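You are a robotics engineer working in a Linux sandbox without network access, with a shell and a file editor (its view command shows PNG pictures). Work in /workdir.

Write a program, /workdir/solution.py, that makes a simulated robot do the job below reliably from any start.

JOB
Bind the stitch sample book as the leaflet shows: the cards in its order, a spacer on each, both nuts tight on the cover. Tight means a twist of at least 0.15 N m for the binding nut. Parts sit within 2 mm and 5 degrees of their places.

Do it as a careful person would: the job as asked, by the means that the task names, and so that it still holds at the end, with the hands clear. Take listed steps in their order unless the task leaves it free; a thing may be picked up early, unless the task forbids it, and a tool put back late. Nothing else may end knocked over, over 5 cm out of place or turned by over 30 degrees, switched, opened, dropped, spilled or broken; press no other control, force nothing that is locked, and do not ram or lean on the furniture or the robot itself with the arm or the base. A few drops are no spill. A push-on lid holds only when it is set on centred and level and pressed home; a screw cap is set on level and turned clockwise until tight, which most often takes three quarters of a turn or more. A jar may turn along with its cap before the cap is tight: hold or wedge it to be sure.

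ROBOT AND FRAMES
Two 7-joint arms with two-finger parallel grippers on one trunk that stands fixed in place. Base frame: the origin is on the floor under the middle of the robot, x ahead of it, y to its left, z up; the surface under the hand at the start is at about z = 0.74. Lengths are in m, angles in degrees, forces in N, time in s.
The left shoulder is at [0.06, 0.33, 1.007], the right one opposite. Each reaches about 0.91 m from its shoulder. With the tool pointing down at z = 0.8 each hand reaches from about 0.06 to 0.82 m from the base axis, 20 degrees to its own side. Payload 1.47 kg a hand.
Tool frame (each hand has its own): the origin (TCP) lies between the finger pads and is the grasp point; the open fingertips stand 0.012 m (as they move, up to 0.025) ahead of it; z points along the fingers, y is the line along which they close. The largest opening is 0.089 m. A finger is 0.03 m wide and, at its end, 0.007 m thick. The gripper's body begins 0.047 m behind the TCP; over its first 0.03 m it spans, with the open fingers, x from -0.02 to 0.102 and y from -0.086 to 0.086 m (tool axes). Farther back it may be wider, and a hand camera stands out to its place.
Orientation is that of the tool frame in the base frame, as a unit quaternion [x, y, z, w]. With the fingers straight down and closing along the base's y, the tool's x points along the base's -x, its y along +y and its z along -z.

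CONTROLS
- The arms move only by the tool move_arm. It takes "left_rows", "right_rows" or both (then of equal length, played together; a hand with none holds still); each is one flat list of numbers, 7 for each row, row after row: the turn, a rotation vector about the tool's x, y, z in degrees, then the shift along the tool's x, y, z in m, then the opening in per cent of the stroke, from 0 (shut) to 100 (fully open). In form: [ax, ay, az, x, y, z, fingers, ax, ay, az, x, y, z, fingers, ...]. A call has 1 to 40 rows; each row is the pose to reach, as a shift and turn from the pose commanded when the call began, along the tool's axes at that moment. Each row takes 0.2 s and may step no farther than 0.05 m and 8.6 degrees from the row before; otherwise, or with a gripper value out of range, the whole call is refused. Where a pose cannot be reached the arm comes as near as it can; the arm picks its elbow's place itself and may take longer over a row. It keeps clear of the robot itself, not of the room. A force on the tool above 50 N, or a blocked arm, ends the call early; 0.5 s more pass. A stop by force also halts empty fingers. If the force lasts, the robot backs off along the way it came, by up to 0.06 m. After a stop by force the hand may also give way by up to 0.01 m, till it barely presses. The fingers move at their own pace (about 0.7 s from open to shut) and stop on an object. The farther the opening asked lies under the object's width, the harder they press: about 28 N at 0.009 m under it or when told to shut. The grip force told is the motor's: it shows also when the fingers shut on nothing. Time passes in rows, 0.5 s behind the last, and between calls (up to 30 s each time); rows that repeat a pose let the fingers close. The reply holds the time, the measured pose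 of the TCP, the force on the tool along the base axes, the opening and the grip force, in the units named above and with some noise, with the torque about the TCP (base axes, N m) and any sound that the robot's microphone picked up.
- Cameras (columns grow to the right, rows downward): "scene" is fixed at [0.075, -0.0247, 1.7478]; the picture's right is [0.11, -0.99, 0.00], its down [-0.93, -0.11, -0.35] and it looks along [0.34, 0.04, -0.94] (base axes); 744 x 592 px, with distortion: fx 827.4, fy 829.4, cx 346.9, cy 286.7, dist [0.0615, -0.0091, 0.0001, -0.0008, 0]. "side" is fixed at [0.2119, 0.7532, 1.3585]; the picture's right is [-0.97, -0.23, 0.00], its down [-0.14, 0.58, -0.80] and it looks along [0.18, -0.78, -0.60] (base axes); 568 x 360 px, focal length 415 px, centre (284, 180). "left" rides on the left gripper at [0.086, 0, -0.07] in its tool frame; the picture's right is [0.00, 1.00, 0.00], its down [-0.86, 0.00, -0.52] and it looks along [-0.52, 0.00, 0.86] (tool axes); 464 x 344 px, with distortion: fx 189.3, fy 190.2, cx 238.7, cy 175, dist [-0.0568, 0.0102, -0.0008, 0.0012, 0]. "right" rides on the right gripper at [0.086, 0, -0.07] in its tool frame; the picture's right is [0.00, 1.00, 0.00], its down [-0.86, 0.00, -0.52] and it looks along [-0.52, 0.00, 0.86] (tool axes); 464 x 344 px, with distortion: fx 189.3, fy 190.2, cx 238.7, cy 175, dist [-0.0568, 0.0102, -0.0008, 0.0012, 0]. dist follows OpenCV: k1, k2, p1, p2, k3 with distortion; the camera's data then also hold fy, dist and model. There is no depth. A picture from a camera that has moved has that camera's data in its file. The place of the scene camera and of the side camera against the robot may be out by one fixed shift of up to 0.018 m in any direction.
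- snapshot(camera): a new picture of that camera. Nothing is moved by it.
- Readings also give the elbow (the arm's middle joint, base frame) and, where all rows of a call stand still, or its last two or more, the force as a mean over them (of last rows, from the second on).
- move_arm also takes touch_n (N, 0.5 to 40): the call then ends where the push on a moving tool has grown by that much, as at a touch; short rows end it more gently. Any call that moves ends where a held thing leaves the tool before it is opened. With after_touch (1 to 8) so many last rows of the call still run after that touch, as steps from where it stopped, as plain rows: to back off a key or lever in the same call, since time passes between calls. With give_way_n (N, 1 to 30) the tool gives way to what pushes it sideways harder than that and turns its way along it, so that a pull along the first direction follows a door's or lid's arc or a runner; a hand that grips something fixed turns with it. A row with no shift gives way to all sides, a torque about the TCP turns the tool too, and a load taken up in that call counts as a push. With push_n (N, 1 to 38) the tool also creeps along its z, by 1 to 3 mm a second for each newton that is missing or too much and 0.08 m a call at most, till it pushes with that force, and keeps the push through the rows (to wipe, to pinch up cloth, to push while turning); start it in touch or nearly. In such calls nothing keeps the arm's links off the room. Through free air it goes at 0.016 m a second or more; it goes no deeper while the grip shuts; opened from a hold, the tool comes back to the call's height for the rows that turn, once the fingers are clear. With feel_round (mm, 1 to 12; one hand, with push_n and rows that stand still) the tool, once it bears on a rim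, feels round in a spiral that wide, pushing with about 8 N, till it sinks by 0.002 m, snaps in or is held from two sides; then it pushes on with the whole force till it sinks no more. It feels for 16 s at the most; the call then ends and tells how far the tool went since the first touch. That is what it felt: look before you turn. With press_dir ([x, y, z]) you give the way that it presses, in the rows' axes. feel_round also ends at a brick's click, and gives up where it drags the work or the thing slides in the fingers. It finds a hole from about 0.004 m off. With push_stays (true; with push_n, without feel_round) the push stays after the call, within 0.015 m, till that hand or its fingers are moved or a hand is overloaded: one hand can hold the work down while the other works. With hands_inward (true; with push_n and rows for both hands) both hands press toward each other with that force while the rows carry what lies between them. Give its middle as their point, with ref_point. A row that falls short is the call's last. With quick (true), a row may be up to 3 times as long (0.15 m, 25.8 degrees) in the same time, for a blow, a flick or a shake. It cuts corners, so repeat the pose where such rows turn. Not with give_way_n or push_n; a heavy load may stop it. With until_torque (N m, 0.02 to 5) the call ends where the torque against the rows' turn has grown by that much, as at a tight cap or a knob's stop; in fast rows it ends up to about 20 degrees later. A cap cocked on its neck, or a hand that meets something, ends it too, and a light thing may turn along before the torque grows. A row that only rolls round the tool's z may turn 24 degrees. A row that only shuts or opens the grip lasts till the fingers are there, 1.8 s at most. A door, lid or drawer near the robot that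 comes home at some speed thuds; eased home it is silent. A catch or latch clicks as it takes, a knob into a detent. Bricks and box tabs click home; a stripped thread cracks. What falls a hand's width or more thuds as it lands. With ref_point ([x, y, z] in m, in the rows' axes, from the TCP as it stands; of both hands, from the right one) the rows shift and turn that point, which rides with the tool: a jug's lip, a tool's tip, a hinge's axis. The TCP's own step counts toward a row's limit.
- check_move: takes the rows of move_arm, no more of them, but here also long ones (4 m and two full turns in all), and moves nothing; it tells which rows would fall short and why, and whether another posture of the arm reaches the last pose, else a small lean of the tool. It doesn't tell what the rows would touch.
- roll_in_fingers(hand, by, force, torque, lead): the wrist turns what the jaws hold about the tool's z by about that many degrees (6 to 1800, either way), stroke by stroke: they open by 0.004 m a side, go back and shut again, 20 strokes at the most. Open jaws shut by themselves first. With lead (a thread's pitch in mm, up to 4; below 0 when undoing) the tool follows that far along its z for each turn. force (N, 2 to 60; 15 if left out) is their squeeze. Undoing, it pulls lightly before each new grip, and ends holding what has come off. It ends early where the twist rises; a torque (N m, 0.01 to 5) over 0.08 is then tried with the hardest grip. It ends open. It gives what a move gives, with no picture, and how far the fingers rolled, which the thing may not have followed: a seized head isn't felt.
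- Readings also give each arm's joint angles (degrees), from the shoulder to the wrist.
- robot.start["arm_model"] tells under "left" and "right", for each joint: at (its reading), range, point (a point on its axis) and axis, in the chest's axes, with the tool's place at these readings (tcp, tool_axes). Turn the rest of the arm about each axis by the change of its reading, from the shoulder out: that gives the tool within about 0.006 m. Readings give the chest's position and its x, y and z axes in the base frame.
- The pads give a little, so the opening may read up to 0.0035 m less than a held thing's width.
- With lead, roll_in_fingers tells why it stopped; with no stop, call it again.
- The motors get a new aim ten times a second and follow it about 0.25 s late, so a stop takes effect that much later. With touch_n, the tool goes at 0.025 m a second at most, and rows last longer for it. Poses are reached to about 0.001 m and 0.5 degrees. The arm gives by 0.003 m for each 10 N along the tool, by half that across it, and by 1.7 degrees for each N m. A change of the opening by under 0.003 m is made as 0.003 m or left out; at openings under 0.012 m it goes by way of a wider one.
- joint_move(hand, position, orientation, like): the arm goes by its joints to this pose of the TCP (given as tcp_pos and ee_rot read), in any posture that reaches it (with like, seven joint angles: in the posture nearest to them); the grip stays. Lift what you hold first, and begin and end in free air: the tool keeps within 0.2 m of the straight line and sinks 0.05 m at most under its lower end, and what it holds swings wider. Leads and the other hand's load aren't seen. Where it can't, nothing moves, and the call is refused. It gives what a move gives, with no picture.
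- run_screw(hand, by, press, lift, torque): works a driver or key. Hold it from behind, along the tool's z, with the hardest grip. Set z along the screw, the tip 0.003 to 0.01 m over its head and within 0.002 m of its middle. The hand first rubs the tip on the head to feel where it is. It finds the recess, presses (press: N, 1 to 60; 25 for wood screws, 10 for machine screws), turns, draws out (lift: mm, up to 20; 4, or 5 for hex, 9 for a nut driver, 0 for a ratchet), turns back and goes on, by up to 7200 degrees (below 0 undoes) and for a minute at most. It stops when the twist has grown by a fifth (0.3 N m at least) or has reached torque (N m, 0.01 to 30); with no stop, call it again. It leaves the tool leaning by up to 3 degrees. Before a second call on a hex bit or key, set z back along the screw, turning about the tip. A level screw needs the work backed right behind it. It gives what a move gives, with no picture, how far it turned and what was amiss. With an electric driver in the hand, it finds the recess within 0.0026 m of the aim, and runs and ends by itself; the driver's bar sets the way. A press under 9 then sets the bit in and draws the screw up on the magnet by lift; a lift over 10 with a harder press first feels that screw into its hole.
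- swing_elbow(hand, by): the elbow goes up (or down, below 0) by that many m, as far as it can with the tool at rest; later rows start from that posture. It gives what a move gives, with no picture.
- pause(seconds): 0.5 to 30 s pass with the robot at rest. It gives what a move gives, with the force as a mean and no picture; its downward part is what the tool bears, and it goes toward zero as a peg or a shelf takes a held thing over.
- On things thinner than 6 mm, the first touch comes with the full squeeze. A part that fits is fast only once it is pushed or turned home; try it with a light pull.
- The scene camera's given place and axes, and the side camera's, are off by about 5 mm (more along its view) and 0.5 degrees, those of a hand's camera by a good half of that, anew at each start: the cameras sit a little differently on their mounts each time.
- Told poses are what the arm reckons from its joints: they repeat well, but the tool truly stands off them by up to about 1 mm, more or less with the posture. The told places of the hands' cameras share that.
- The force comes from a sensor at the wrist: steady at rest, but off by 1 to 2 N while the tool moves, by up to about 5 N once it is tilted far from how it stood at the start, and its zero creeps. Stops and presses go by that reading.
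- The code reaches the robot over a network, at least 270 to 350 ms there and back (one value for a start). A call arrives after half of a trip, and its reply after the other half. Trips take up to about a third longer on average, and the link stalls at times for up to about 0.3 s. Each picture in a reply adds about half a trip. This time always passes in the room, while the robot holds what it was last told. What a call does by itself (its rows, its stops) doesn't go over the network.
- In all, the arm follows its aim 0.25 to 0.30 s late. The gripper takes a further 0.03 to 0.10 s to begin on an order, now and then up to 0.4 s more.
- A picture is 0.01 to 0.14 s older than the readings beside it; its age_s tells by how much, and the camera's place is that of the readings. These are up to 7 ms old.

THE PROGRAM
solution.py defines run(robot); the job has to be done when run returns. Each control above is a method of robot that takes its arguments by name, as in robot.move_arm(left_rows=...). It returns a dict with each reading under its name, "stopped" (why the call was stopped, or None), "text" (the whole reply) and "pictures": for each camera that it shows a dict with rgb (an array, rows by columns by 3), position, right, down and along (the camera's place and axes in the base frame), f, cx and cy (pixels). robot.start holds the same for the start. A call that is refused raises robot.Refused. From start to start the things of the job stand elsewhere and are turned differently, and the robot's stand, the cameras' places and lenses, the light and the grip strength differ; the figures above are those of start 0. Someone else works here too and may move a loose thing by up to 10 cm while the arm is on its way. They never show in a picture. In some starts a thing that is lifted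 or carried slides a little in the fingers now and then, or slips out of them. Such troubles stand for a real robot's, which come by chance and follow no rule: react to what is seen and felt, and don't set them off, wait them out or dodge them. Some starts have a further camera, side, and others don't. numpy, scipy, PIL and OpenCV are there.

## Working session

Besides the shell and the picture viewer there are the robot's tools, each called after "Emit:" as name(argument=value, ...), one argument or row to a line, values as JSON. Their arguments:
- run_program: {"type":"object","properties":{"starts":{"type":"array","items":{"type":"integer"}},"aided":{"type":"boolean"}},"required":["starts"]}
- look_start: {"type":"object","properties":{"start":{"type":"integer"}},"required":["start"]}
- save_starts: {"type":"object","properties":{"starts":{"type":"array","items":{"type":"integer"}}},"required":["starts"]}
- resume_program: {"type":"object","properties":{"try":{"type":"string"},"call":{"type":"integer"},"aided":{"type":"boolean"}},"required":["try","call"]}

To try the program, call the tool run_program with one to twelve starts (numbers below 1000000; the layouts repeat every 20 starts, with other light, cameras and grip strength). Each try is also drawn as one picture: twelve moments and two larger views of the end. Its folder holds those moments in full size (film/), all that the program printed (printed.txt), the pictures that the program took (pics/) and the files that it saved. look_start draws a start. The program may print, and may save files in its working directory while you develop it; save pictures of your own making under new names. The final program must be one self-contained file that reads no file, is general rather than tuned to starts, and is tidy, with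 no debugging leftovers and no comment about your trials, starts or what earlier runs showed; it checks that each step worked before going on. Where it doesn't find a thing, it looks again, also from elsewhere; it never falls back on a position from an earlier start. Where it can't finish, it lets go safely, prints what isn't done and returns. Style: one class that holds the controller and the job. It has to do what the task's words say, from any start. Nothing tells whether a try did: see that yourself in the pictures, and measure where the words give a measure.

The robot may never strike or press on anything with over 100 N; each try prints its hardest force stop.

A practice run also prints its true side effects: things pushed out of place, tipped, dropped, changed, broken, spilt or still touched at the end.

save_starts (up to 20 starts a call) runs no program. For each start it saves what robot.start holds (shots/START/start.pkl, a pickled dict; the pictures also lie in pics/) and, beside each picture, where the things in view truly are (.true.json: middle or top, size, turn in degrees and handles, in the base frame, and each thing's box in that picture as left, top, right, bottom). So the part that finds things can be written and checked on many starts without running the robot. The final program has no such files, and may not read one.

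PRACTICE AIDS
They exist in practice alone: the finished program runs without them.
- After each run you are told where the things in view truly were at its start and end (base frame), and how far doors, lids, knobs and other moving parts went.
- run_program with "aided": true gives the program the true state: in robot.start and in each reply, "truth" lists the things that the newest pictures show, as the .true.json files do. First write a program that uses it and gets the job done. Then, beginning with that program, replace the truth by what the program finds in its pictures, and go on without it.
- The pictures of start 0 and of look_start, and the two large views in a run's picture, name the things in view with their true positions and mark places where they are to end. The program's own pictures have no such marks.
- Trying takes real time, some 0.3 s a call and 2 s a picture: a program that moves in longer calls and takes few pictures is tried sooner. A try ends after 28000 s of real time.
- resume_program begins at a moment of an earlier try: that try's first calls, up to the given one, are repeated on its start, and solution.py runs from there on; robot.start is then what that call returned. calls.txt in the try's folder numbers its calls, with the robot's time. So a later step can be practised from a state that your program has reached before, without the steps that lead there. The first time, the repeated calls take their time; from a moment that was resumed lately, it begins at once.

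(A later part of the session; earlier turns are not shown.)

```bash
        return frame(Rotation.from_quat(self.readings[hand + '_ee_rot']).as_matrix(), self.readings[hand + '_tcp_pos'])

    def reaches(self, hand, pose):
        arm = self.arms[hand]
        flange = carried(pose, (0, 0, arm.behind)) - arm.shoulder
        sideways = np.linalg.norm(np.cross(flange, pose[:3, 2]))
        return np.hypot(flange @ pose[:3, 2], sideways - arm.aside) < arm.span - 0.014

    def within_reach(self, hand, pose):
        """The pose drawn level toward the shoulder until the arm reaches it."""
        toward = (self.arms[hand].shoulder - pose[:3, 3]) * (1, 1, 0)
        options = (shift(*toward * share) @ pose for share in np.arange(0, 0.6, 0.01))
        return next((option for option in options if self.reaches(hand, option)), pose)

    def wrist(self, hand):
        """The last joint's angle, counted clockwise as seen from above."""
        return self.arms[hand].sense * self.readings[hand + '_joint angles'][6]

    def wrist_plan(self, hand, start, wrist, goal):
        """The turn about the vertical between two poses that suits the last joint, and about where it ends."""
        arm = self.arms[hand]
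        before, after = (np.arctan2(*(pose[:3, 3] - arm.shoulder)[1::-1]) / DEG for pose in (start, goal))
        short = wrapped(yaw_of(goal) - yaw_of(start))
        ends = {way: wrist + wrapped(after - before) - way for way in (short, short - 360, short + 360)}
        way = short if abs(ends[short]) < 175 else min(ends, key=lambda option: abs(ends[option]))
        return way, ends[way]

    def wrist_at(self, hand, pose):
        return self.wrist_plan(hand, self.arms[hand].aim, self.wrist(hand), pose)[1]

    def clears_leaflet(self, pose):
        if self.leaflet is None:
            return True
        x, y, z = carried(inverse(self.leaflet) @ pose, GRIPPER_HULL).T
        return not ((np.abs(x) < 0.235) & (y < 0.33) & (z < 0.012) & (z > -0.2)).any()

    def feasible(self, hand, pose):
        return (self.reaches(hand, pose) and self.reaches(hand, shift(z=0.07) @ pose)
                and abs(self.wrist_at(hand, pose)) < 160 and self.clears_leaflet(pose))

    def easy_yaw(self, hand):
        """With this yaw the camera points to the middle, and the wrist has room to both sides."""
        return -90 * HANDS[hand]

    # ------------------------------------------------------------ moving

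    def play(self, rows, **options):
        """Plays rows of shift (m) and turn (rad) from the commanded pose, and keeps track of that pose."""
        arm, rows = self.arm, np.array(rows)
        opening = np.full((len(rows), 1), min(100.0, 100 * arm.gap / STROKE))
        flat = np.hstack([rows[:, 3:] / DEG, rows[:, :3], opening]).ravel().tolist()
        self.readings = self.robot.move_arm(**{self.hand + '_rows': flat}, **options)
        actual, aim = self.measured(self.hand), arm.aim @ twist(rows[-1])
        if self.readings['stopped']:
            ends = np.vstack([np.zeros(6), rows, 2 * rows[-1] - (rows[-2] if len(rows) > 1 else 0)])
            path = [arm.aim @ twist(first + share * (second - first))
                    for first, second in zip(ends, ends[1:]) for share in np.arange(0, 1, 0.1)]
            aim = min(path, key=lambda pose: np.linalg.norm(untwist(inverse(pose) @ actual) * np.repeat([1, 0.1], 3)))
        error = untwist(inverse(aim) @ actual)
        astray = np.linalg.norm(error[:3]) > 0.006 or np.linalg.norm(error[3:]) > 2.5 * DEG
        arm.aim = aim @ twist(error * (1 if astray else 0 if options else 0.2))
        note('play', self, len(rows), error, options, astray)  # DEV
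        return not self.readings['stopped'] and not astray

    def move(self, *goals, step=0.04, **options):
        """Moves through the poses, and tells whether it got there."""
        path, wrist = [self.arm.aim], self.wrist(self.hand)
        for goal in goals:
            start = path[-1]
            way, wrist = self.wrist_plan(self.hand, start, wrist, goal)
            lean = untwist(inverse(start) @ turn('z', -way) @ goal) * np.repeat([0, 1], 3)
            length = goal[:3, 3] - start[:3, 3]
            count = max(1, np.linalg.norm(length) / step, (abs(way) + np.linalg.norm(lean) / DEG) / 8)
            for share in np.linspace(0, 1, int(np.ceil(count)) + 1)[1:]:
                rotation = turn('z', way * share) @ start @ twist(lean * share)
                path.append(frame(rotation[:3, :3], start[:3, 3] + length * share))
        path = path[1:]
        while path:
            rows = [untwist(inverse(self.arm.aim) @ pose) for pose in path[:40]]
            rows = list(itertools.takewhile(lambda row: np.linalg.norm(row[3:]) < 170 * DEG, rows))
            if not self.play(rows, **options):
                return False
            path = path[len(rows):]
        return True

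    def travel(self, goal):
        """Goes to a pose by way of a height that clears the posts."""
        start = self.arm.aim
        height = max(self.travel_height(), min(start[2, 3], goal[2, 3]))
        if self.held:
            lowest = body(self.held.shape, goal @ self.held.grip)[:, 2].min()
            height = max(height, goal[2, 3] + self.book[2, 3] + POST_HEIGHT + 0.012 - lowest)
        corners = [at_height(pose, height) for pose in (start, goal) if pose[2, 3] < height - 0.002]
        if self.move(*corners, goal):
            return True
        if self.held and not self.holds():
            return False
        return self.move(at_height(self.arm.aim, height), at_height(goal, max(height, goal[2, 3])), goal)

    def travel_height(self):
        return self.book[2, 3] + POST_HEIGHT + 0.046

    def rise(self):
        if self.arm.aim[2, 3] < self.travel_height():
            self.move(at_height(self.arm.aim, self.travel_height()), step=0.015)

    def lower(self, goal, force, step=0.002):
        """Goes gently to a pose, stops at a touch, and tells how much height is left."""
        self.move(goal, step=step, touch_n=force)
        return self.measured(self.hand)[2, 3] - goal[2, 3]

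    def roll(self, degrees, sink=0.0, rate=24.0, **options):
        """Sets the fingers, then turns the tool about its own axis while it goes ahead by sink."""
        shares = np.linspace(0, 1, int(np.ceil(abs(degrees) / rate)) + 1)
        return self.play([(0, 0, sink * share, 0, 0, degrees * DEG * share) for share in shares], **options)

    def fingers(self, gap):
        self.arm.gap = gap
        self.play(np.zeros((2, 6)))

    def holds(self):
        return abs(self.reading('finger_gap') - self.held.shape.width + 0.001) < 0.0028 and self.reading('grip_force') > 3

    def park(self):
        side = HANDS[self.hand]
        self.travel(shift(0.32, side * 0.39, TABLE_GUESS + 0.27) @ turn('z', self.easy_yaw(self.hand)) @ DOWN)

    def use(self, hand):
        """Makes this the hand at work, with the other one out of its way."""
        if hand != self.hand:
            self.hand = next(other for other in HANDS if other != hand)
            self.park()
            self.hand = hand

    # ------------------------------------------------------------ looking

    def view_of(self, camera, picture):
        view = make_view(picture)
        if camera not in HANDS:
            return view
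        arm = self.arms[camera]
        view.tool, view.camera = view.camera @ inverse(arm.camera), view.camera @ arm.mount
        return without(view, *gripper_bodies(view.tool, self.readings[camera + '_finger_gap']))

    def look(self, camera=None):
        camera = camera or self.hand
        return self.view_of(camera, self.robot.snapshot(camera=camera)['pictures'][camera])

    def before_leaflet(self, view):
        """The view without the leaflet, whose drawings look much like the parts."""
        if self.leaflet is None:
            return view
        return without(view, carried(self.leaflet, box(steps(0.215, 0.043), np.linspace(0.006, 0.31, 9), (0,))))

    def overlook(self, hand, x, y, height=0.2):
        """A picture with the hand's camera high over a place."""
        self.use(hand)
        tool = turn('z', self.easy_yaw(hand)) @ DOWN @ turn('y', 12)
        pose = self.within_reach(hand, shift(x, y, self.book[2, 3] + height) @ tool @ shift(x=-0.02))
        while not self.clears_leaflet(pose):
            pose = shift(x=-0.02) @ pose
        self.travel(pose)
        return self.look()

    def outlooks(self):
        """Pictures of the work place, each from somewhere else."""
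        x, y = self.book[:2, 3] if self.book[0, 3] else (0.5, 0.0)
        hands = sorted(HANDS, key=lambda hand: hand != self.hand)
        yield self.look('scene')
        for hand in hands:
            yield self.overlook(hand, x - 0.06, y + HANDS[hand] * 0.17)
        self.park()
        yield self.look('scene')
        for hand, (ahead, aside) in itertools.product(hands[::-1], ((0.03, 0.0), (-0.18, 0.05), (-0.16, 0.28), (0.03, 0.28))):
            yield self.overlook(hand, x + ahead, np.clip(y + HANDS[hand] * aside, -0.45, 0.45), 0.15)

    def sight(self, view, shape, centre, radius):
        """The loose parts of a shape that a view shows round a place."""
        view = self.before_leaflet(view)
        if shape is not NUT:
            return find_flat(view, (shape,), centre, radius, 6 if radius < 0.2 else 14)
        fitted = [body(NUT, self.nut_seat(post), 0.004) for post in self.nutted]
        return find_nuts([without(view, *fitted)], centre, radius, 6)

    def survey(self, view, shape):
        """Notes the loose parts of a shape that a view shows anywhere."""
        height = self.book[2, 3] + (0.004 if shape is NUT else 0.007)
        for found in self.sight(view, shape, (0.5, 0.0, height), 0.5):
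            self.forget(found)
            self.loose.append(found)

    def forget(self, part):
        def same(other):
            return self.suits(other, part.shape, part.tint) and (part.shape in (CARD, COVER) or apart(other.pose, part.pose) < 0.022)

        self.loose = [other for other in self.loose if not same(other)]

    def suits(self, part, shape, colour):
        return part.shape is shape and (colour is None or np.linalg.norm(part.tint - colour) < 0.2)

    def known(self, shape, colour=None):
        return [part for part in self.loose if self.suits(part, shape, colour)]

    def seek(self, shape, colour=None, count=1):
        """The known loose parts of a kind; looks round until there are enough of them."""
        outlooks = self.outlooks()
        while len(self.known(shape, colour)) < count:
            view = next(outlooks, None)
            if view is None:
                raise RuntimeError(f'a {shape.name} is nowhere to be seen')
            self.survey(view, shape)
        return self.known(shape, colour)

    # ------------------------------------------------------------ getting ready

    def find_book(self, views):
        for view in itertools.chain(views, self.outlooks()):
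            found = best(find_flat(view, (BACK,), (0.5, 0.0, self.book[2, 3]), 0.45, 14))
            if found:
                self.book = levelled(slid(view, found.pose, self.book[2, 3]))
                return
        raise RuntimeError('the back cover is nowhere to be seen')

    def nearer_hand(self, pose):
        return min(HANDS, key=lambda hand: np.linalg.norm(self.arms[hand].shoulder - pose[:3, 3]))

    def leaflet_views(self, views):
        """Pictures of the leaflet from in front of it, by either hand and from more than one distance."""
        foot = shift(*self.book[:3, 3] + (0.14, 0, -TABLE_DEPTH)) @ turn('z', -90)
        for view in views:
            found = find_leaflet(view, foot)
            if found.support > 0.75:
                self.leaflet = found.pose
                break
        hands = sorted(HANDS, key=lambda hand: hand != self.nearer_hand(foot))
        for distance, hand in itertools.product((0.27, 0.34), hands):
            self.use(hand)
            sheet = foot @ LEAFLET_SLOPE if self.leaflet is None else self.leaflet
            camera = sheet @ shift(-0.03 * HANDS[hand], 0.27) @ turn('x', 8) @ shift(z=distance) @ turn('y', 180)
            self.arm.gap = STROKE
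            self.travel(self.within_reach(hand, camera @ inverse(self.arm.camera)))
            view = self.look()
            found = find_leaflet(view, foot)
            note('leaflet', found.support, untwist(inverse(sheet) @ found.pose))  # DEV
            if found.support > 0.7:
                self.leaflet = found.pose
                yield view

    def read_leaflet(self, views):
        """The cards' tints in the leaflet's order."""
        for view in self.leaflet_views(views):
            for earlier, shape in itertools.product(views, (CARD, COVER, SPACER)):
                self.survey(earlier, shape)
            order = read_order(view, self.leaflet, np.array([card.tint for card in self.seek(CARD, count=SAMPLES)]))
            if order is not None:
                return order
        raise RuntimeError('the leaflet could not be read')

    def calibrate(self, hand):
        """Finds where the book stands for this hand, and how its camera sits, by three looks and a touch."""
        self.use(hand)
        self.arm.gap, views = 0.05, []
        middle = shift(*self.book[:3, 3])
        for yaw, height in ((0, 0.09), (self.easy_yaw(hand), 0.12), (-165 * HANDS[hand], 0.09)):
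            self.travel(self.within_reach(hand, middle @ shift(z=height) @ turn('z', yaw) @ DOWN))
            views.append(self.look())
        found = best(part for view in views for part in find_flat(view, (BACK,), self.book[:3, 3], 0.1, 4))
        if not found:
            raise RuntimeError('the back cover does not show from close by')
        rough = fit(views, BACK, levelled(found.pose), (5, 5, 3, 0, 0, 1), (3, 0.4), (7, 5, 3, 2, 1.2, 0.8))
        for view in views:
            view.camera = view.camera @ rough.mount
        evidence = posts_side(views, rough.pose)
        book = rough.pose @ turn('z', 0 if evidence > 0 else 180)
        exact = fit(views, BACK, at_height(book, self.feel_height(book)), (3, 3, 0, 0, 0, 1), (3, 0.4), (4, 3, 2, 1.2, 0.8))
        note('calibrated', hand, evidence, rough.support, untwist(rough.pose), exact.support, untwist(exact.pose), untwist(rough.mount @ exact.mount))  # DEV
        if exact.support < 0.6:
            raise RuntimeError('the back cover could not be measured')
        self.arm.mount = self.arm.mount @ rough.mount @ exact.mount
        self.book = self.arm.book = exact.pose

    def feel_height(self, book):
        """Touches the back cover, clear of its posts, with shut fingers."""
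        spots = [book @ shift(x, -0.01, fingertip(0)) @ turn('z', yaw) @ DOWN
                 for x in (0, 0.06, -0.06) for yaw in (90, -90)]
        spots = [spot for spot in spots if self.feasible(self.hand, spot)]
        if not spots:
            raise RuntimeError('the book is out of reach')
        self.arm.gap = 0
        self.travel(shift(z=0.012) @ spots[0])
        if self.lower(shift(z=-0.009) @ spots[0], 2.5) < 0.002:
            raise RuntimeError('the back cover was not felt where it was seen')
        height = self.measured(self.hand)[2, 3] - fingertip(0)
        self.rise()
        return height

    # ------------------------------------------------------------ picking

    def seat(self, hand, layer):
        return self.arms[hand].book @ shift(y=CARD.spine if layer % 2 else 0, z=(layer + 1) * CARD.height)

    def plan_flat(self, hands, part):
        """The best hand and tool pose to take a flat part with, so that it can also be put in its place."""
        shape, plans = part.shape, []
        raised = body(shape, part.pose)[:, 2].min() > self.book[2, 3] - BOARD_DEPTH + 0.004
        for hand, half, lean in itertools.product(hands, (0, 180), (0, 6, -6, 10, -10, 14, -14)):
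            corner = 0.015 * abs(np.sin(lean * DEG))
            depth = shape.height + 0.0013 - corner / 2 if raised else shape.height - 0.0005 - corner
            grasp = shift(z=-depth) @ turn('z', half) @ DOWN @ turn('y', lean) @ shift(z=-fingertip(shape.width))
            pick, place = part.pose @ grasp, self.seat(hand, self.layers) @ grasp
            if self.feasible(hand, pick) and (self.feasible(hand, place) or shape is SPACER and self.feasible(
                    hand, self.seat(hand, self.layers) @ turn('z', 180) @ grasp)):
                cost = (np.linalg.norm(pick[:3, 3] - self.arms[hand].shoulder) + 0.04 * abs(lean)
                        + 0.1 * (hand != self.hand) + abs(self.wrist_at(hand, pick)) / 2000)
                plans.append(SimpleNamespace(part=part, hand=hand, pose=pick, cost=cost))
        return min(plans, key=lambda plan: plan.cost, default=None)

    def plan_nut(self, hands, part, post):
        """The same for a nut. One that lies tilted is taken by the ends of its level diameter."""
        axis, plans = part.pose[:3, 2], []
        middle = carried(part.pose, (0, 0, -NUT.wall / 2))
        yaws = np.arctan2(axis[1], axis[0]) / DEG + np.array([0, 180]) if tilt_of(part.pose) > 6 else range(0, 360, 30)
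        for hand, yaw in itertools.product(hands, yaws):
            pick = shift(*middle) @ shift(z=fingertip(NUT.width) - 0.003) @ turn('z', yaw) @ DOWN
            if self.feasible(hand, pick) and self.feasible(hand, self.over_post(hand, post)):
                cost = (np.linalg.norm(pick[:3, 3] - self.arms[hand].shoulder) + 0.1 * (hand != self.hand)
                        + abs(wrapped(yaw - self.easy_yaw(hand))) / 2000)
                plans.append(SimpleNamespace(part=part, hand=hand, pose=pick, cost=cost))
        return min(plans, key=lambda plan: plan.cost, default=None)

    def inspect(self, plan):
        """Looks at a part from close above. Gives it as it lies now, or None if it isn't about."""
        part, hover = plan.part, at_height(plan.pose, max(self.travel_height(), plan.pose[2, 3] + 0.05))
        self.arm.gap = part.shape.width + 0.02
        if part.shape is NUT:
            views = []
            for aside in (-0.025, 0.025):
                self.travel(self.within_reach(self.hand, hover @ shift(y=aside)))
                views.append(self.before_leaflet(self.look()))
            taken = [body(NUT, self.nut_seat(post), 0.004) for post in self.nutted]
            fits = find_nuts([without(view, *taken) for view in views], carried(part.pose, (0, 0, -NUT.wall / 2)), 0.13, 3,
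                             steps(9, 3))
        else:
            self.travel(hover)
            fits = self.sight(self.look(), part.shape, part.pose[:3, 3], 0.11)
        fits = [found for found in fits if self.suits(found, part.shape, part.tint)]
        note('inspect', part.shape.name, untwist(part.pose), [(round(f.support, 2), untwist(f.pose), tilt_of(f.pose)) for f in fits])  # DEV
        return min(fits, key=lambda found: apart(found.pose, part.pose), default=None)

    def fetch(self, shape, colour, planner):
        """Finds a part, takes it and lifts it."""
        for _ in range(8):
            plans = [plan for plan in (planner(HANDS, part) for part in self.seek(shape, colour)) if plan]
            if not plans:
                self.loose = [part for part in self.loose if not self.suits(part, shape, colour)]
                continue
            plan = min(plans, key=lambda plan: plan.cost)
            self.use(plan.hand)
            self.forget(plan.part)
            part = self.inspect(plan)
            if not part:
                continue
            self.forget(part)
            exact = planner([self.hand], part)
            if exact and apart(part.pose, plan.part.pose) < 0.025 and self.grasp(exact):
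                return part
            self.loose.append(part)
        raise RuntimeError(f'a {shape.name} could not be picked up')

    def grasp(self, plan):
        shape = plan.part.shape
        self.arm.gap = shape.width + (0.016 if shape is NUT else 0.02)
        self.travel(plan.pose @ shift(z=-0.02))
        if self.lower(plan.pose, 4, 0.004) < 0.003:
            self.fingers(shape.width - 0.006)
            self.held = SimpleNamespace(shape=shape, grip=inverse(self.measured(self.hand)) @ plan.part.pose, source=plan.part)
            if self.holds():
                self.rise()
            if self.holds():
                return True
            self.release()
        self.rise()
        return False

    def release(self):
        self.fingers(self.held.shape.width + 0.012)
        self.held = None

    def see_held(self, view):
        """Measures how the held part sits in the fingers, and gives its pose, or None if it is gone."""
        shape, pose = self.held.shape, view.tool @ self.held.grip
        if shape is NUT:
            slack, slides = (2, 0.3, 0.6, 0, 3, 0), dict(x=steps(12, 1.5), z=steps(6, 1.5), pitch=steps(40, 8))
            pose = view.tool @ DOWN @ levelled_yaw(inverse(view.tool @ DOWN) @ pose)
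        else:
            slack = (2, 1, 1, 0.5 if shape is SPACER else 1.5, 2, 1)
            slides = dict(x=steps(30, 2), z=steps(4, 2), pitch=steps(30, 2))
        found = fit([view], shape, pose, slack, reaches=(2, 1.5, 1, 0.8))
        if found.support < 0.8:
            guesses = likeliest([view], shape, variations(pose, **slides), 4)
            other = best(fit([view], shape, guess, slack, reaches=(2, 1.5, 1, 0.8)) for guess in guesses)
            found = other if other.support > found.support + 0.08 else found
        note('held', shape.name, round(found.support, 2), untwist(inverse(pose) @ found.pose), untwist(found.pose))  # DEV
        if found.support < 0.45 or not self.holds():
            return None
        self.held.grip = inverse(view.tool) @ found.pose
        return found.pose

    def tool_for(self, part_pose):
        return part_pose @ inverse(self.held.grip)

    def put_down(self, pose):
        """Lowers the held part onto whatever lies under a pose, and lets it go."""
        goal = self.tool_for(pose)
        self.travel(shift(z=0.015) @ goal)
        self.lower(shift(z=-0.002) @ goal, 3)
        self.release()
        self.rise()

    def give_up_hold(self):
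        """Puts a badly held part back where it came from, or looks about for one that has dropped."""
        held, place = self.held, self.arm.aim @ self.held.grip
        if self.holds():
            self.put_down(held.source.pose)
            self.loose.append(held.source)
            return
        self.release()
        self.survey(self.overlook(self.hand, *place[:2, 3], 0.15), held.shape)

    # ------------------------------------------------------------ stacking

    def sight_book(self, view, part_pose):
        """Corrects the book's place by the corners of its jig, seen past the held part."""
        stack = body(CARD, self.seat(self.hand, self.layers // 2 * 2), 0.001, (self.layers + 1) * CARD.height)
        view = without(view, body(self.held.shape, part_pose, 0.001), stack)
        found = fit([view], JIG, self.arm.book, (0.3, 0.3, 0, 0, 0, 0.05), reaches=(2, 1.2, 0.8))
        note('jig', round(found.support, 2), untwist(inverse(self.arm.book) @ found.pose))  # DEV
        return found.pose if found.support > 0.5 else self.arm.book

    def thread_on(self):
        """Brings the held part down the posts and lets it go; tells whether it got there."""
        shape = self.held.shape
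        on_book = inverse(self.arm.book) @ self.seat(self.hand, self.layers)
        if shape is SPACER:
            on_book = min((on_book, on_book @ turn('z', 180)),
                          key=lambda pose: abs(self.wrist_at(self.hand, self.tool_for(self.arm.book @ pose))))
        clear = POST_HEIGHT + shape.height - on_book[2, 3]
        for dx, dy in ((0, 0), (0, 0), (0, 1.2), (0, -1.2), (1.2, 0), (-1.2, 0)):
            self.travel(self.within_reach(self.hand, self.tool_for(self.arm.book @ shift(0, -0.012, clear + 0.016) @ on_book)))
            view = self.look()
            pose = self.see_held(view)
            if pose is None or tilt_of(self.held.grip) > 22:
                break
            seat = self.sight_book(view, pose) @ shift(dx * MM, dy * MM) @ on_book
            self.move(*(self.tool_for(shift(z=clear + gap) @ seat) for gap in (0.014, 0.005)), step=0.005)
            if self.descend(shift(z=clear - 0.0055) @ seat, 0.0015):
                pose = self.see_held(self.look())
                if pose is None:
                    break
                if tilt_of(pose) < 3 and pose[2, 3] < seat[2, 3] + clear - 0.003 and apart(pose, seat) < 0.003:
                    self.descend(shift(z=self.standoff(seat)) @ seat, 0.002)
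                    self.release()
                    self.rise()
                    return True
            self.rise()
        self.rise()
        self.give_up_hold()
        return False

    def descend(self, part_pose, tolerance):
        """Lowers the held part to a pose; a rub on the posts may take a second, firmer go."""
        goal = shift(z=part_pose[2, 3] - (self.arm.aim @ self.held.grip)[2, 3]) @ self.arm.aim
        return any(self.lower(goal, force) < tolerance for force in (3, 4, 6))

    def standoff(self, seat):
        """How far over its seat the held part is when the fingertips meet what lies there."""
        shape = self.held.shape
        tips = carried(self.tool_for(seat), box((-0.015, 0.015), (0,), (fingertip(shape.width),)))
        return max(0.0, seat[2, 3] - (0 if shape is SPACER else shape.height) - tips[:, 2].min()) + 0.0003

    def seated(self, shape):
        """Looks at the part just laid on, presses it home if it hangs on the posts, and tells whether it sits."""
        seat = self.seat(self.hand, self.layers)
        for presses_left in (2, 1, 0):
            view = self.look()
            found = fit([view], shape, seat, (1.5, 1.5, 2, 0.3 if shape is SPACER else 2, 1, 1))
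            if found.support < 0.7:
                found = best([found, loose_fit(view, shape, shift(z=0.006) @ seat)])
            high = carried(found.pose, patch((-50, 50), (shape.spine / MM,)))[:, 2].max() - seat[2, 3]
            note('seated', shape.name, round(found.support, 2), untwist(inverse(seat) @ found.pose), high)  # DEV
            if found.support < 0.4 or apart(found.pose, seat) > 0.006:
                break
            if high < 0.0016 and tilt_of(found.pose) < 2.5:
                return True
            if presses_left:
                self.press(seat @ shift(y=shape.spine))
        self.survey(self.overlook(self.hand, *seat[:2, 3], 0.15), shape)
        return False

    def press(self, spot):
        """Presses lightly with shut fingers between the posts, then goes back to look."""
        back, gap = self.arm.aim, self.arm.gap
        goal = shift(*spot[:3, 3] - carried(back, (0, 0, fingertip(0)))) @ back
        self.arm.gap = 0
        self.travel(shift(z=0.018) @ goal)
        if self.lower(shift(z=-0.001) @ goal, 5) > 0.002:
            self.lower(shift(z=-0.001) @ goal, 9)
        self.rise()
        self.arm.gap = gap
        self.travel(back)

    def lay(self, shape, colour=None):
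        for _ in range(5):
            self.fetch(shape, colour, self.plan_flat)
            if self.thread_on() and self.seated(shape):
                self.layers += 1
                return
        raise RuntimeError(f'a {shape.name} would not go onto the posts')

    # ------------------------------------------------------------ the nuts

    def nut_seat(self, post, hand=None):
        return self.seat(hand or self.hand, 2 * SAMPLES) @ shift(post, COVER.spine, NUT.height)

    def over_post(self, hand, post):
        """The tool's pose that grips a nut on its seat."""
        place = shift(*self.nut_seat(post, hand)[:3, 3]) @ shift(z=fingertip(NUT.width) - 0.007)
        return place @ turn('z', self.easy_yaw(hand)) @ DOWN

    def stand_nut(self):
        """Stands the held nut on a free part of the board, leaning the hand to bring it upright."""
        grip = self.held.grip
        lean = np.clip(np.arctan2(grip[0, 2], -grip[2, 2]) / DEG, -24, 24)
        others = [part.pose for part in self.known(NUT)]
        places = [self.arm.book @ shift(x, y, NUT.height - BOARD_DEPTH) for x in (0.155, -0.155) for y in (0, -0.04)]
        for place in sorted(places, key=lambda place: np.linalg.norm(place[:3, 3] - self.arm.shoulder)):
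            away = np.arctan2(*(place - self.arm.book)[1::-1, 3]) / DEG
            for yaw in (yaw_of(self.arm.book) - 90, away):
                tool = turn('z', yaw) @ DOWN @ turn('y', lean)
                tool = shift(*place[:3, 3] - (0, 0, NUT.wall / 2) - carried(tool @ grip, (0, 0, -NUT.wall / 2))) @ tool
                if self.feasible(self.hand, tool) and all(apart(place, other) > 0.055 for other in others):
                    self.put_down(tool @ grip)
                    self.loose.append(SimpleNamespace(shape=NUT, pose=place, tint=None))
                    return
        raise RuntimeError('there is no free place to stand a nut')

    def set_nut(self, post):
        """Sets the held nut on a post's tip and lets it go; tells whether it got there."""
        tool = self.over_post(self.hand, post)
        tip = at_height(shift(*tool[:3, 3]), self.arm.book[2, 3] + POST_HEIGHT)
        for dx, dy in ((0, 0), (0, 0), (0, 1), (0, -1), (1, 0), (-1, 0)):
            self.travel(at_height(tool @ shift(x=-self.arm.camera[0, 3]), self.travel_height() + 0.008))
            view = self.look()
            pose = self.see_held(view)
            if pose is None:
                break
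            if tilt_of(pose) > 10:
                self.stand_nut()
                return False
            found = find_post(view, tip)
            note('post', found is not None and untwist(inverse(tip) @ found))  # DEV
            tip = tip if found is None else found
            bottom = (tool @ self.held.grip @ shift(z=-NUT.height))[:3, 3]
            goal = shift(*tip[:3, 3] + (dx * MM, dy * MM, 0) - bottom) @ tool
            self.move(at_height(goal, self.arm.aim[2, 3]))
            self.move(shift(z=0.005) @ goal, step=0.005)
            if any(self.lower(shift(z=-PILOT - 0.001) @ goal, force, 0.0012) < 0.0027 for force in (3, 5)):
                pose = self.see_held(self.look())
                if pose is not None and pose[2, 3] - NUT.height < tip[2, 3] - 0.001 and tilt_of(pose) < 10:
                    self.release()
                    self.move(shift(*tip[:3, 3]) @ shift(z=NUT.height - PILOT - self.nut_seat(post)[2, 3] + tool[2, 3])
                              @ frame(tool[:3, :3]))
                    return True
            self.rise()
        self.rise()
        self.give_up_hold()
        return False

    def stroke(self, degrees, squeeze, sink, **options):
        """Winds the open hand back, grips the nut and turns it clockwise; tells whether a twist stopped it."""
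        self.arm.gap = NUT.width + 0.012
        self.roll(min(168 - degrees - self.wrist(self.hand), -1.0))
        self.arm.gap = NUT.width - squeeze
        before = self.wrist(self.hand)
        self.roll(degrees, sink + PITCH * degrees / 360, **options)
        note('stroke', self.wrist(self.hand) - before, self.readings['stopped'])  # DEV
        return bool(self.readings['stopped'])

    def run_down(self):
        """Turns the nut between the open fingers down its thread until it meets the cover."""
        for count in range(11):
            if self.stroke(336, 0.006, 0.0008 if count == 0 else 0, until_torque=0.1):
                return True
        return False

    def tighten(self):
        """Turns the nut slowly with a firm grip; tells whether the twist came up to the mark."""
        for _ in range(4):
            if self.stroke(110, 0.012, 0, rate=3, until_torque=TIGHT):
                return True
        return False

    def nut_height(self, post):
        """Lets go of the nut, and measures it from above. Gives its fit."""
        self.fingers(NUT.width + 0.016)
        self.rise()
        seat, views = self.nut_seat(post), []
        for aside in (-0.025, 0.025):
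            self.travel(at_height(self.over_post(self.hand, post) @ shift(-0.03, aside), self.travel_height() + 0.01))
            views.append(self.look())
        fits = find_nuts(views, carried(seat, (0, 0, -NUT.wall / 2)), 0.03, 1, (0, 3, 6))
        note('nut', [(round(f.support, 2), untwist(inverse(seat) @ f.pose), tilt_of(f.pose)) for f in fits])  # DEV
        return next((found for found in fits if apart(found.pose, seat) < 0.004), None)

    def regrip(self, post, nut):
        """Brings the open fingers round a nut that is on its post."""
        goal = shift(*nut.pose[:3, 3] - self.nut_seat(post)[:3, 3]) @ self.over_post(self.hand, post)
        self.arm.gap = NUT.width + 0.016
        self.travel(shift(z=0.014) @ goal)
        return self.lower(goal, 4, 0.004) < 0.002

    def fasten(self, post):
        """Puts a nut on a post and tightens it. Gives the hand that did it."""
        for _ in range(6):
            nut = self.fetch(NUT, None, lambda hands, part: self.plan_nut(hands, part, post))
            if tilt_of(nut.pose) > 6:
                self.stand_nut()
            elif self.set_nut(post):
                tight = self.run_down() and self.tighten()
                nut = self.nut_height(post)
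                if nut and tight and nut.pose[2, 3] < self.nut_seat(post)[2, 3] + 0.002:
                    self.nutted.append(post)
                    return self.hand
                if nut:
                    break
        raise RuntimeError('a nut would not go down its post')

    def retighten(self, post, hand):
        self.use(hand)
        nut = self.nut_height(post)
        if not (nut and self.regrip(post, nut) and self.tighten()):
            raise RuntimeError('the first nut could not be tried again')
        self.fingers(NUT.width + 0.016)
        self.rise()

    # ------------------------------------------------------------ the job

    def bind(self):
        self.to_do += [f'{part} {number}' for number in range(1, SAMPLES + 1) for part in ('card', 'spacer')]
        self.to_do += ['the front cover', 'the first nut', 'the second nut', 'trying the first nut again']
        views = [self.view_of(camera, self.readings['pictures'][camera]) for camera in ('scene', *HANDS)]
        self.find_book(views)
        self.to_do.pop(0)
        order = self.read_leaflet(views)
        self.to_do.pop(0)
        note('order', np.round(order, 2).tolist())  # DEV
        for hand in sorted(HANDS, key=lambda hand: hand != self.hand):
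            self.calibrate(hand)
        stage('ready', self)  # DEV
        for shape, colour in [part for colour in order for part in ((CARD, colour), (SPACER, None))] + [(COVER, None)]:
            self.lay(shape, colour)
            self.to_do.pop(0)
        stage('stacked', self)  # DEV
        first = self.fasten(0.05)
        self.to_do.pop(0)
        self.fasten(-0.05)
        self.to_do.pop(0)
        self.retighten(0.05, first)
        self.to_do.pop(0)

    def clear_away(self):
        """Leaves nothing in the hand, and takes it out of the way."""
        if self.hand:
            if self.held and self.holds():
                self.rise()
                self.put_down(self.held.source.pose)
            self.held = None
            self.fingers(max(self.arm.gap, self.reading('finger_gap') + 0.012))
            self.rise()
            self.park()

    def run(self):
        try:
            self.bind()
        except (RuntimeError, self.robot.Refused) as trouble:
            print(f'Stopped because {trouble}. Not done: {", ".join(self.to_do)}.')
        else:
            print('The book is bound and both nuts are tight.')
        self.clear_away()


def run(robot):
    Binder(robot).run()
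EOF
python3 - <<'EOF'
p='/workdir/src/c_job.py';s=open(p).read()
s=s.replace("""            pose = view.tool @ DOWN @ levelled_yaw(inverse(view.tool @ DOWN) @ pose)
""","")
open(p,'w').write(s)
p='/workdir/src/a_vision.py';s=open(p).read()
s=s.replace("""def at_height(pose, z):""","""def headed(pose, direction):
    \"\"\"The pose turned about its own z until its x lies as near as it can to a direction.\"\"\"
    x, y, _ = direction @ pose[:3, :3]
    return pose @ turn('z', np.arctan2(y, x) / DEG)


def at_height(pose, z):""")
open(p,'w').write(s)
p='/workdir/src/c_job.py';s=open(p).read()
s=s.replace("""            slack, slides = (2, 0.3, 0.6, 0, 3, 0), dict(x=steps(12, 1.5), z=steps(6, 1.5), pitch=steps(40, 8))
""","""            slack, slides = (2, 0.3, 0.6, 0, 3, 0), dict(x=steps(12, 1.5), z=steps(6, 1.5), pitch=steps(40, 8))
            pose = headed(pose, view.tool[:3, 0])
""")
open(p,'w').write(s)
EOF
cat > src/z_dev.py <<'EOF'


import pickle, time, traceback
T0 = time.time()
LOG = []
np.set_printoptions(precision=2, suppress=True, linewidth=200)


def fmt(x):
    if isinstance(x, np.ndarray) and x.shape == (6,):
        return '[%.1f %.1f %.1f | %.2f %.2f %.2f]' % (*(x[:3] * 1e3), *(x[3:] / DEG))
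    if isinstance(x, (list, tuple)):
        return '(' + ' '.join(fmt(y) for y in x) + ')'
    if isinstance(x, float):
        return '%.4g' % x
    return str(x)


def note(tag, *a):
    if tag == 'play':
        s, n, e, o, astray = a
        r = s.readings
        extra = [l for l in r['text'].split('\n') if not l.startswith(('left_', 'right_', 'chest', 'clock', 'stopped'))]
        print('   #%d t%.0f w%.0f %s n%d %s y%.0f j%.0f e%s F%s Tz%.2f g%.1f/%.0f %s %s %s %s' % (
            CALLS[0], r['clock'], time.time() - T0, s.hand[0], n, fmt(tuple(s.reading('tcp_pos'))), yaw_of(s.arm.aim), s.wrist(s.hand), fmt(e),
            fmt(s.reading('wrist_force')), s.reading('ft_torque')[2], s.reading('finger_gap') * 1e3, s.reading('grip_force'),
            o or '', 'ASTRAY' if astray else '', (r['stopped'] or '')[:110], [x[:150] for x in extra if x] or ''))
    else:
        print(tag, *[fmt(x) for x in a])


def stage(name, binder):
    print('STAGE', name, binder.readings['clock'], round(time.time() - T0), CALLS[0])
    state = {k: v for k, v in vars(binder).items() if k != 'robot'}
    pickle.dump(state, open('state_%s.pkl' % name, 'wb'))
    if name == STOP_AT:
        raise RuntimeError('dev stop')


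CALLS = [0]


class Spy:
    def __init__(self, robot):
        self._r, self.start, self.Refused, self.last = robot, robot.start, robot.Refused, robot.start

    def __getattr__(self, name):
        def call(**k):
            CALLS[0] += 1
            r = getattr(self._r, name)(**k)
            if name == 'snapshot':
                print('   #%d PIC %d %s' % (CALLS[0], len(LOG), k['camera']))
                LOG.append((len(LOG), k['camera'], dict(r), dict(self.last)))
            else:
                self.last = r
            return r
        return call


def run(robot):
    try:
        Binder(Spy(robot)).run()
    except Exception:
        print(traceback.format_exc())
    print('wall', time.time() - T0, 'epoch', T0)
    pickle.dump(LOG, open('log.pkl', 'wb'))
EOF
cat > build.sh <<'EOF'
#!/bin/bash
# usage: build.sh clean | build.sh dev [stop stage]
cd /workdir
if [ "$1" = clean ]; then cat src/a_vision.py src/b_find.py src/c_job.py | grep -v '# DEV$' > solution.py
else cat src/a_vision.py src/b_find.py src/c_job.py src/z_dev.py > solution.py; echo "STOP_AT = '$2'" >> solution.py; fi
python3 -m py_compile solution.py && wc -l solution.py
EOF
chmod +x build.sh; ./build.sh dev ready
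sed -i "s/^exec(open('src\/a_vision.py').read()+open('src\/b_find.py').read())/exec(''.join(open('src\/'+n).read() for n in('a_vision.py','b_find.py','c_job.py','z_dev.py')))/" dev/geo.py
cat > dev/f3.py <<'EOF'
from geo import *
L5=load('005_start0');L6=load('006_start0')
X=twist(np.r_[np.array([1.17,0,-.74])*MM,np.array([-.1,.06,.05])*DEG])
ims=[]
for t,c,x in(('righthover',(.335,-.134,.755),X),('lefthover',(.604,.235,.755),np.eye(4)),('leftdone',(.543,.06,.791),np.eye(4)),('rightlift',(.335,-.134,.828),X),('leftover',(.543,.06,.802),np.eye(4))):
    v=hv(L6[t],x);t0=time.time();fs=find_nuts([v],c,.05,3)
    print(t,time.time()-t0,[(round(f.support,2),p6(f.pose)[:3],round(tilt_of(f.pose))) for f in fs]);ims.append(draw(v,fs,4,(190,290,140,260)))
sheet(ims,5)
for s in range(20):
    T=[t for t in truth(s) if 'nut' in t['name']]
    for c in('scene','left','right'):
        v=sv(s,c);b=[t for t in truth(s) if 'board' in t['name']][0]['centre']
        v=without(v,carried(shift(b[0]+.21,b[1],.74)@turn('z',-90)@LEAFLET_SLOPE,box(steps(.33,.066),np.linspace(.006,.31,9),(0,))))
        fs=find_nuts([v],(.5,0,.753),.5,6)
        print(s,c[0],' '.join('%.2f/%d%s'%(f.support,tilt_of(f.pose),'' if min(np.linalg.norm(f.pose[:2,3]-t['centre'][:2]) for t in T)<.025 else '!!') for f in fs),end=' | ')
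    print([t['tilt'] for t in T])
EOF
python3 dev/f3.py
```

```text
1377 solution.py
righthover 0.22919011116027832 [(0.88, array([ 337.22, -134.29,  756.45]), 2)]
lefthover 0.3095219135284424 [(0.71, array([606.67, 234.93, 756.33]), 3)]
leftdone 0.29479002952575684 [(0.68, array([547.72,  63.38, 789.03]), 7)]
rightlift 0.12639188766479492 [(1.0, array([ 337.06, -135.44,  829.05]), 1)]
leftover 0.29503345489501953 [(0.91, array([540.41,  59.56, 809.7 ]), 5)]
0 s 0.76/4 0.50/38!! | 0 l 0.86/46!! 0.82/45!! 0.74/4 0.73/26 | 0 r  | [0, 0]
1 s 0.72/21 0.71/15 0.52/47!! 0.52/38!! | 1 l 0.92/9 0.90/10 0.83/36!! 0.59/42!! 0.55/31!! | 1 r 0.84/50!! 0.81/4 0.78/9 0.68/52!! | [0, 0]
2 s 0.71/10 0.70/60!! 0.54/35!! | 2 l 0.74/28 0.74/5 0.63/45!! | 2 r 0.96/16 0.76/49!! 0.64/39 | [38, 0]
3 s 0.88/8 0.68/10 0.51/36!! | 3 l 0.78/7 0.66/9 | 3 r 1.00/0 0.79/8 | [0, 0]
4 s 1.00/13 0.61/60!! 0.54/51!! | 4 l 0.92/3 0.92/51!! 0.78/11 0.60/53!! | 4 r 0.83/11 0.55/40!! | [9, 0]
5 s 0.83/10 0.65/8 0.54/59!! | 5 l 0.79/6 0.62/9 0.51/39!! | 5 r 0.75/8 0.57/54!! 0.56/41!! 0.52/57!! | [0, 0]
6 s 0.83/40 0.81/6 0.81/59!! | 6 l 0.84/7 0.73/55!! 0.67/40 | 6 r 0.89/58!! 0.76/59!! 0.74/7 0.56/51 | [42, 0]
7 s 0.82/5 0.73/60!! 0.61/59!! | 7 l 0.90/3 0.85/5 | 7 r 0.91/5 0.88/2 0.69/47!! 0.66/48!! 0.64/48!! | [0, 0]
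8 s 0.88/13 0.75/59!! | 8 l 0.85/14 0.66/50!! 0.65/36 | 8 r 0.86/12 0.65/22 | [0, 0]
9 s 0.95/6 0.94/44 | 9 l 0.97/4 0.85/46 0.69/59!! 0.52/47!! 0.51/35!! | 9 r 0.93/7 0.86/47 0.76/53!! 0.74/52!! | [43, 0]
10 s 0.88/13 0.81/7 0.76/59!! | 10 l 0.92/45!! 0.85/4 0.66/13 | 10 r 0.79/11 0.66/54!! 0.59/32 | [7, 0]
11 s 0.75/8 0.56/59!! | 11 l 0.98/2 0.94/3 0.52/48!! | 11 r 0.81/5 0.76/50!! 0.64/51!! 0.59/52!! 0.57/19 | [0, 0]
12 s 1.00/20 0.68/6 | 12 l 0.94/6 0.76/8 0.65/45!! 0.64/48!! | 12 r 0.94/5 0.88/4 0.85/49!! 0.80/48!! 0.76/48!! | [0, 0]
13 s 0.82/19 0.77/71!! | 13 l 0.88/4 0.84/8 0.61/26!! | 13 r 0.67/10 0.57/51!! 0.56/54!! 0.54/34 | [0, 0]
14 s 1.00/8 0.98/11 0.56/64!! 0.56/44!! | 14 l 0.95/47!! 0.95/2 0.74/9 | 14 r 0.90/4 0.74/5 0.57/34!! | [0, 0]
15 s 0.78/62!! 0.76/15 0.71/62!! 0.71/11 0.52/42!! | 15 l 0.88/19 0.62/10 | 15 r 0.88/61!! 0.83/15 0.82/9 0.70/43!! | [0, 7]
16 s 0.97/10 0.54/21 0.52/31!! | 16 l 0.90/1 0.76/4 0.74/54!! 0.56/38!! 0.52/47!! | 16 r 0.95/4 0.78/58!! 0.74/6 0.71/53!! 0.57/34!! | [0, 0]
17 s 0.87/7 0.67/23 | 17 l 0.81/11 0.74/46!! 0.66/50 0.61/34!! | 17 r 0.70/1 | [0, 0]
18 s 0.95/6 0.84/46 | 18 l 0.88/5 0.59/19 | 18 r 0.81/5 0.62/45!! 0.54/47!! | [46, 0]
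19 s 0.68/10 0.66/11 0.66/37!! | 19 l 0.81/4 0.63/8 0.58/48!! | 19 r 0.92/9 0.76/56!! 0.75/56!! 0.66/9 | [0, 0]
```

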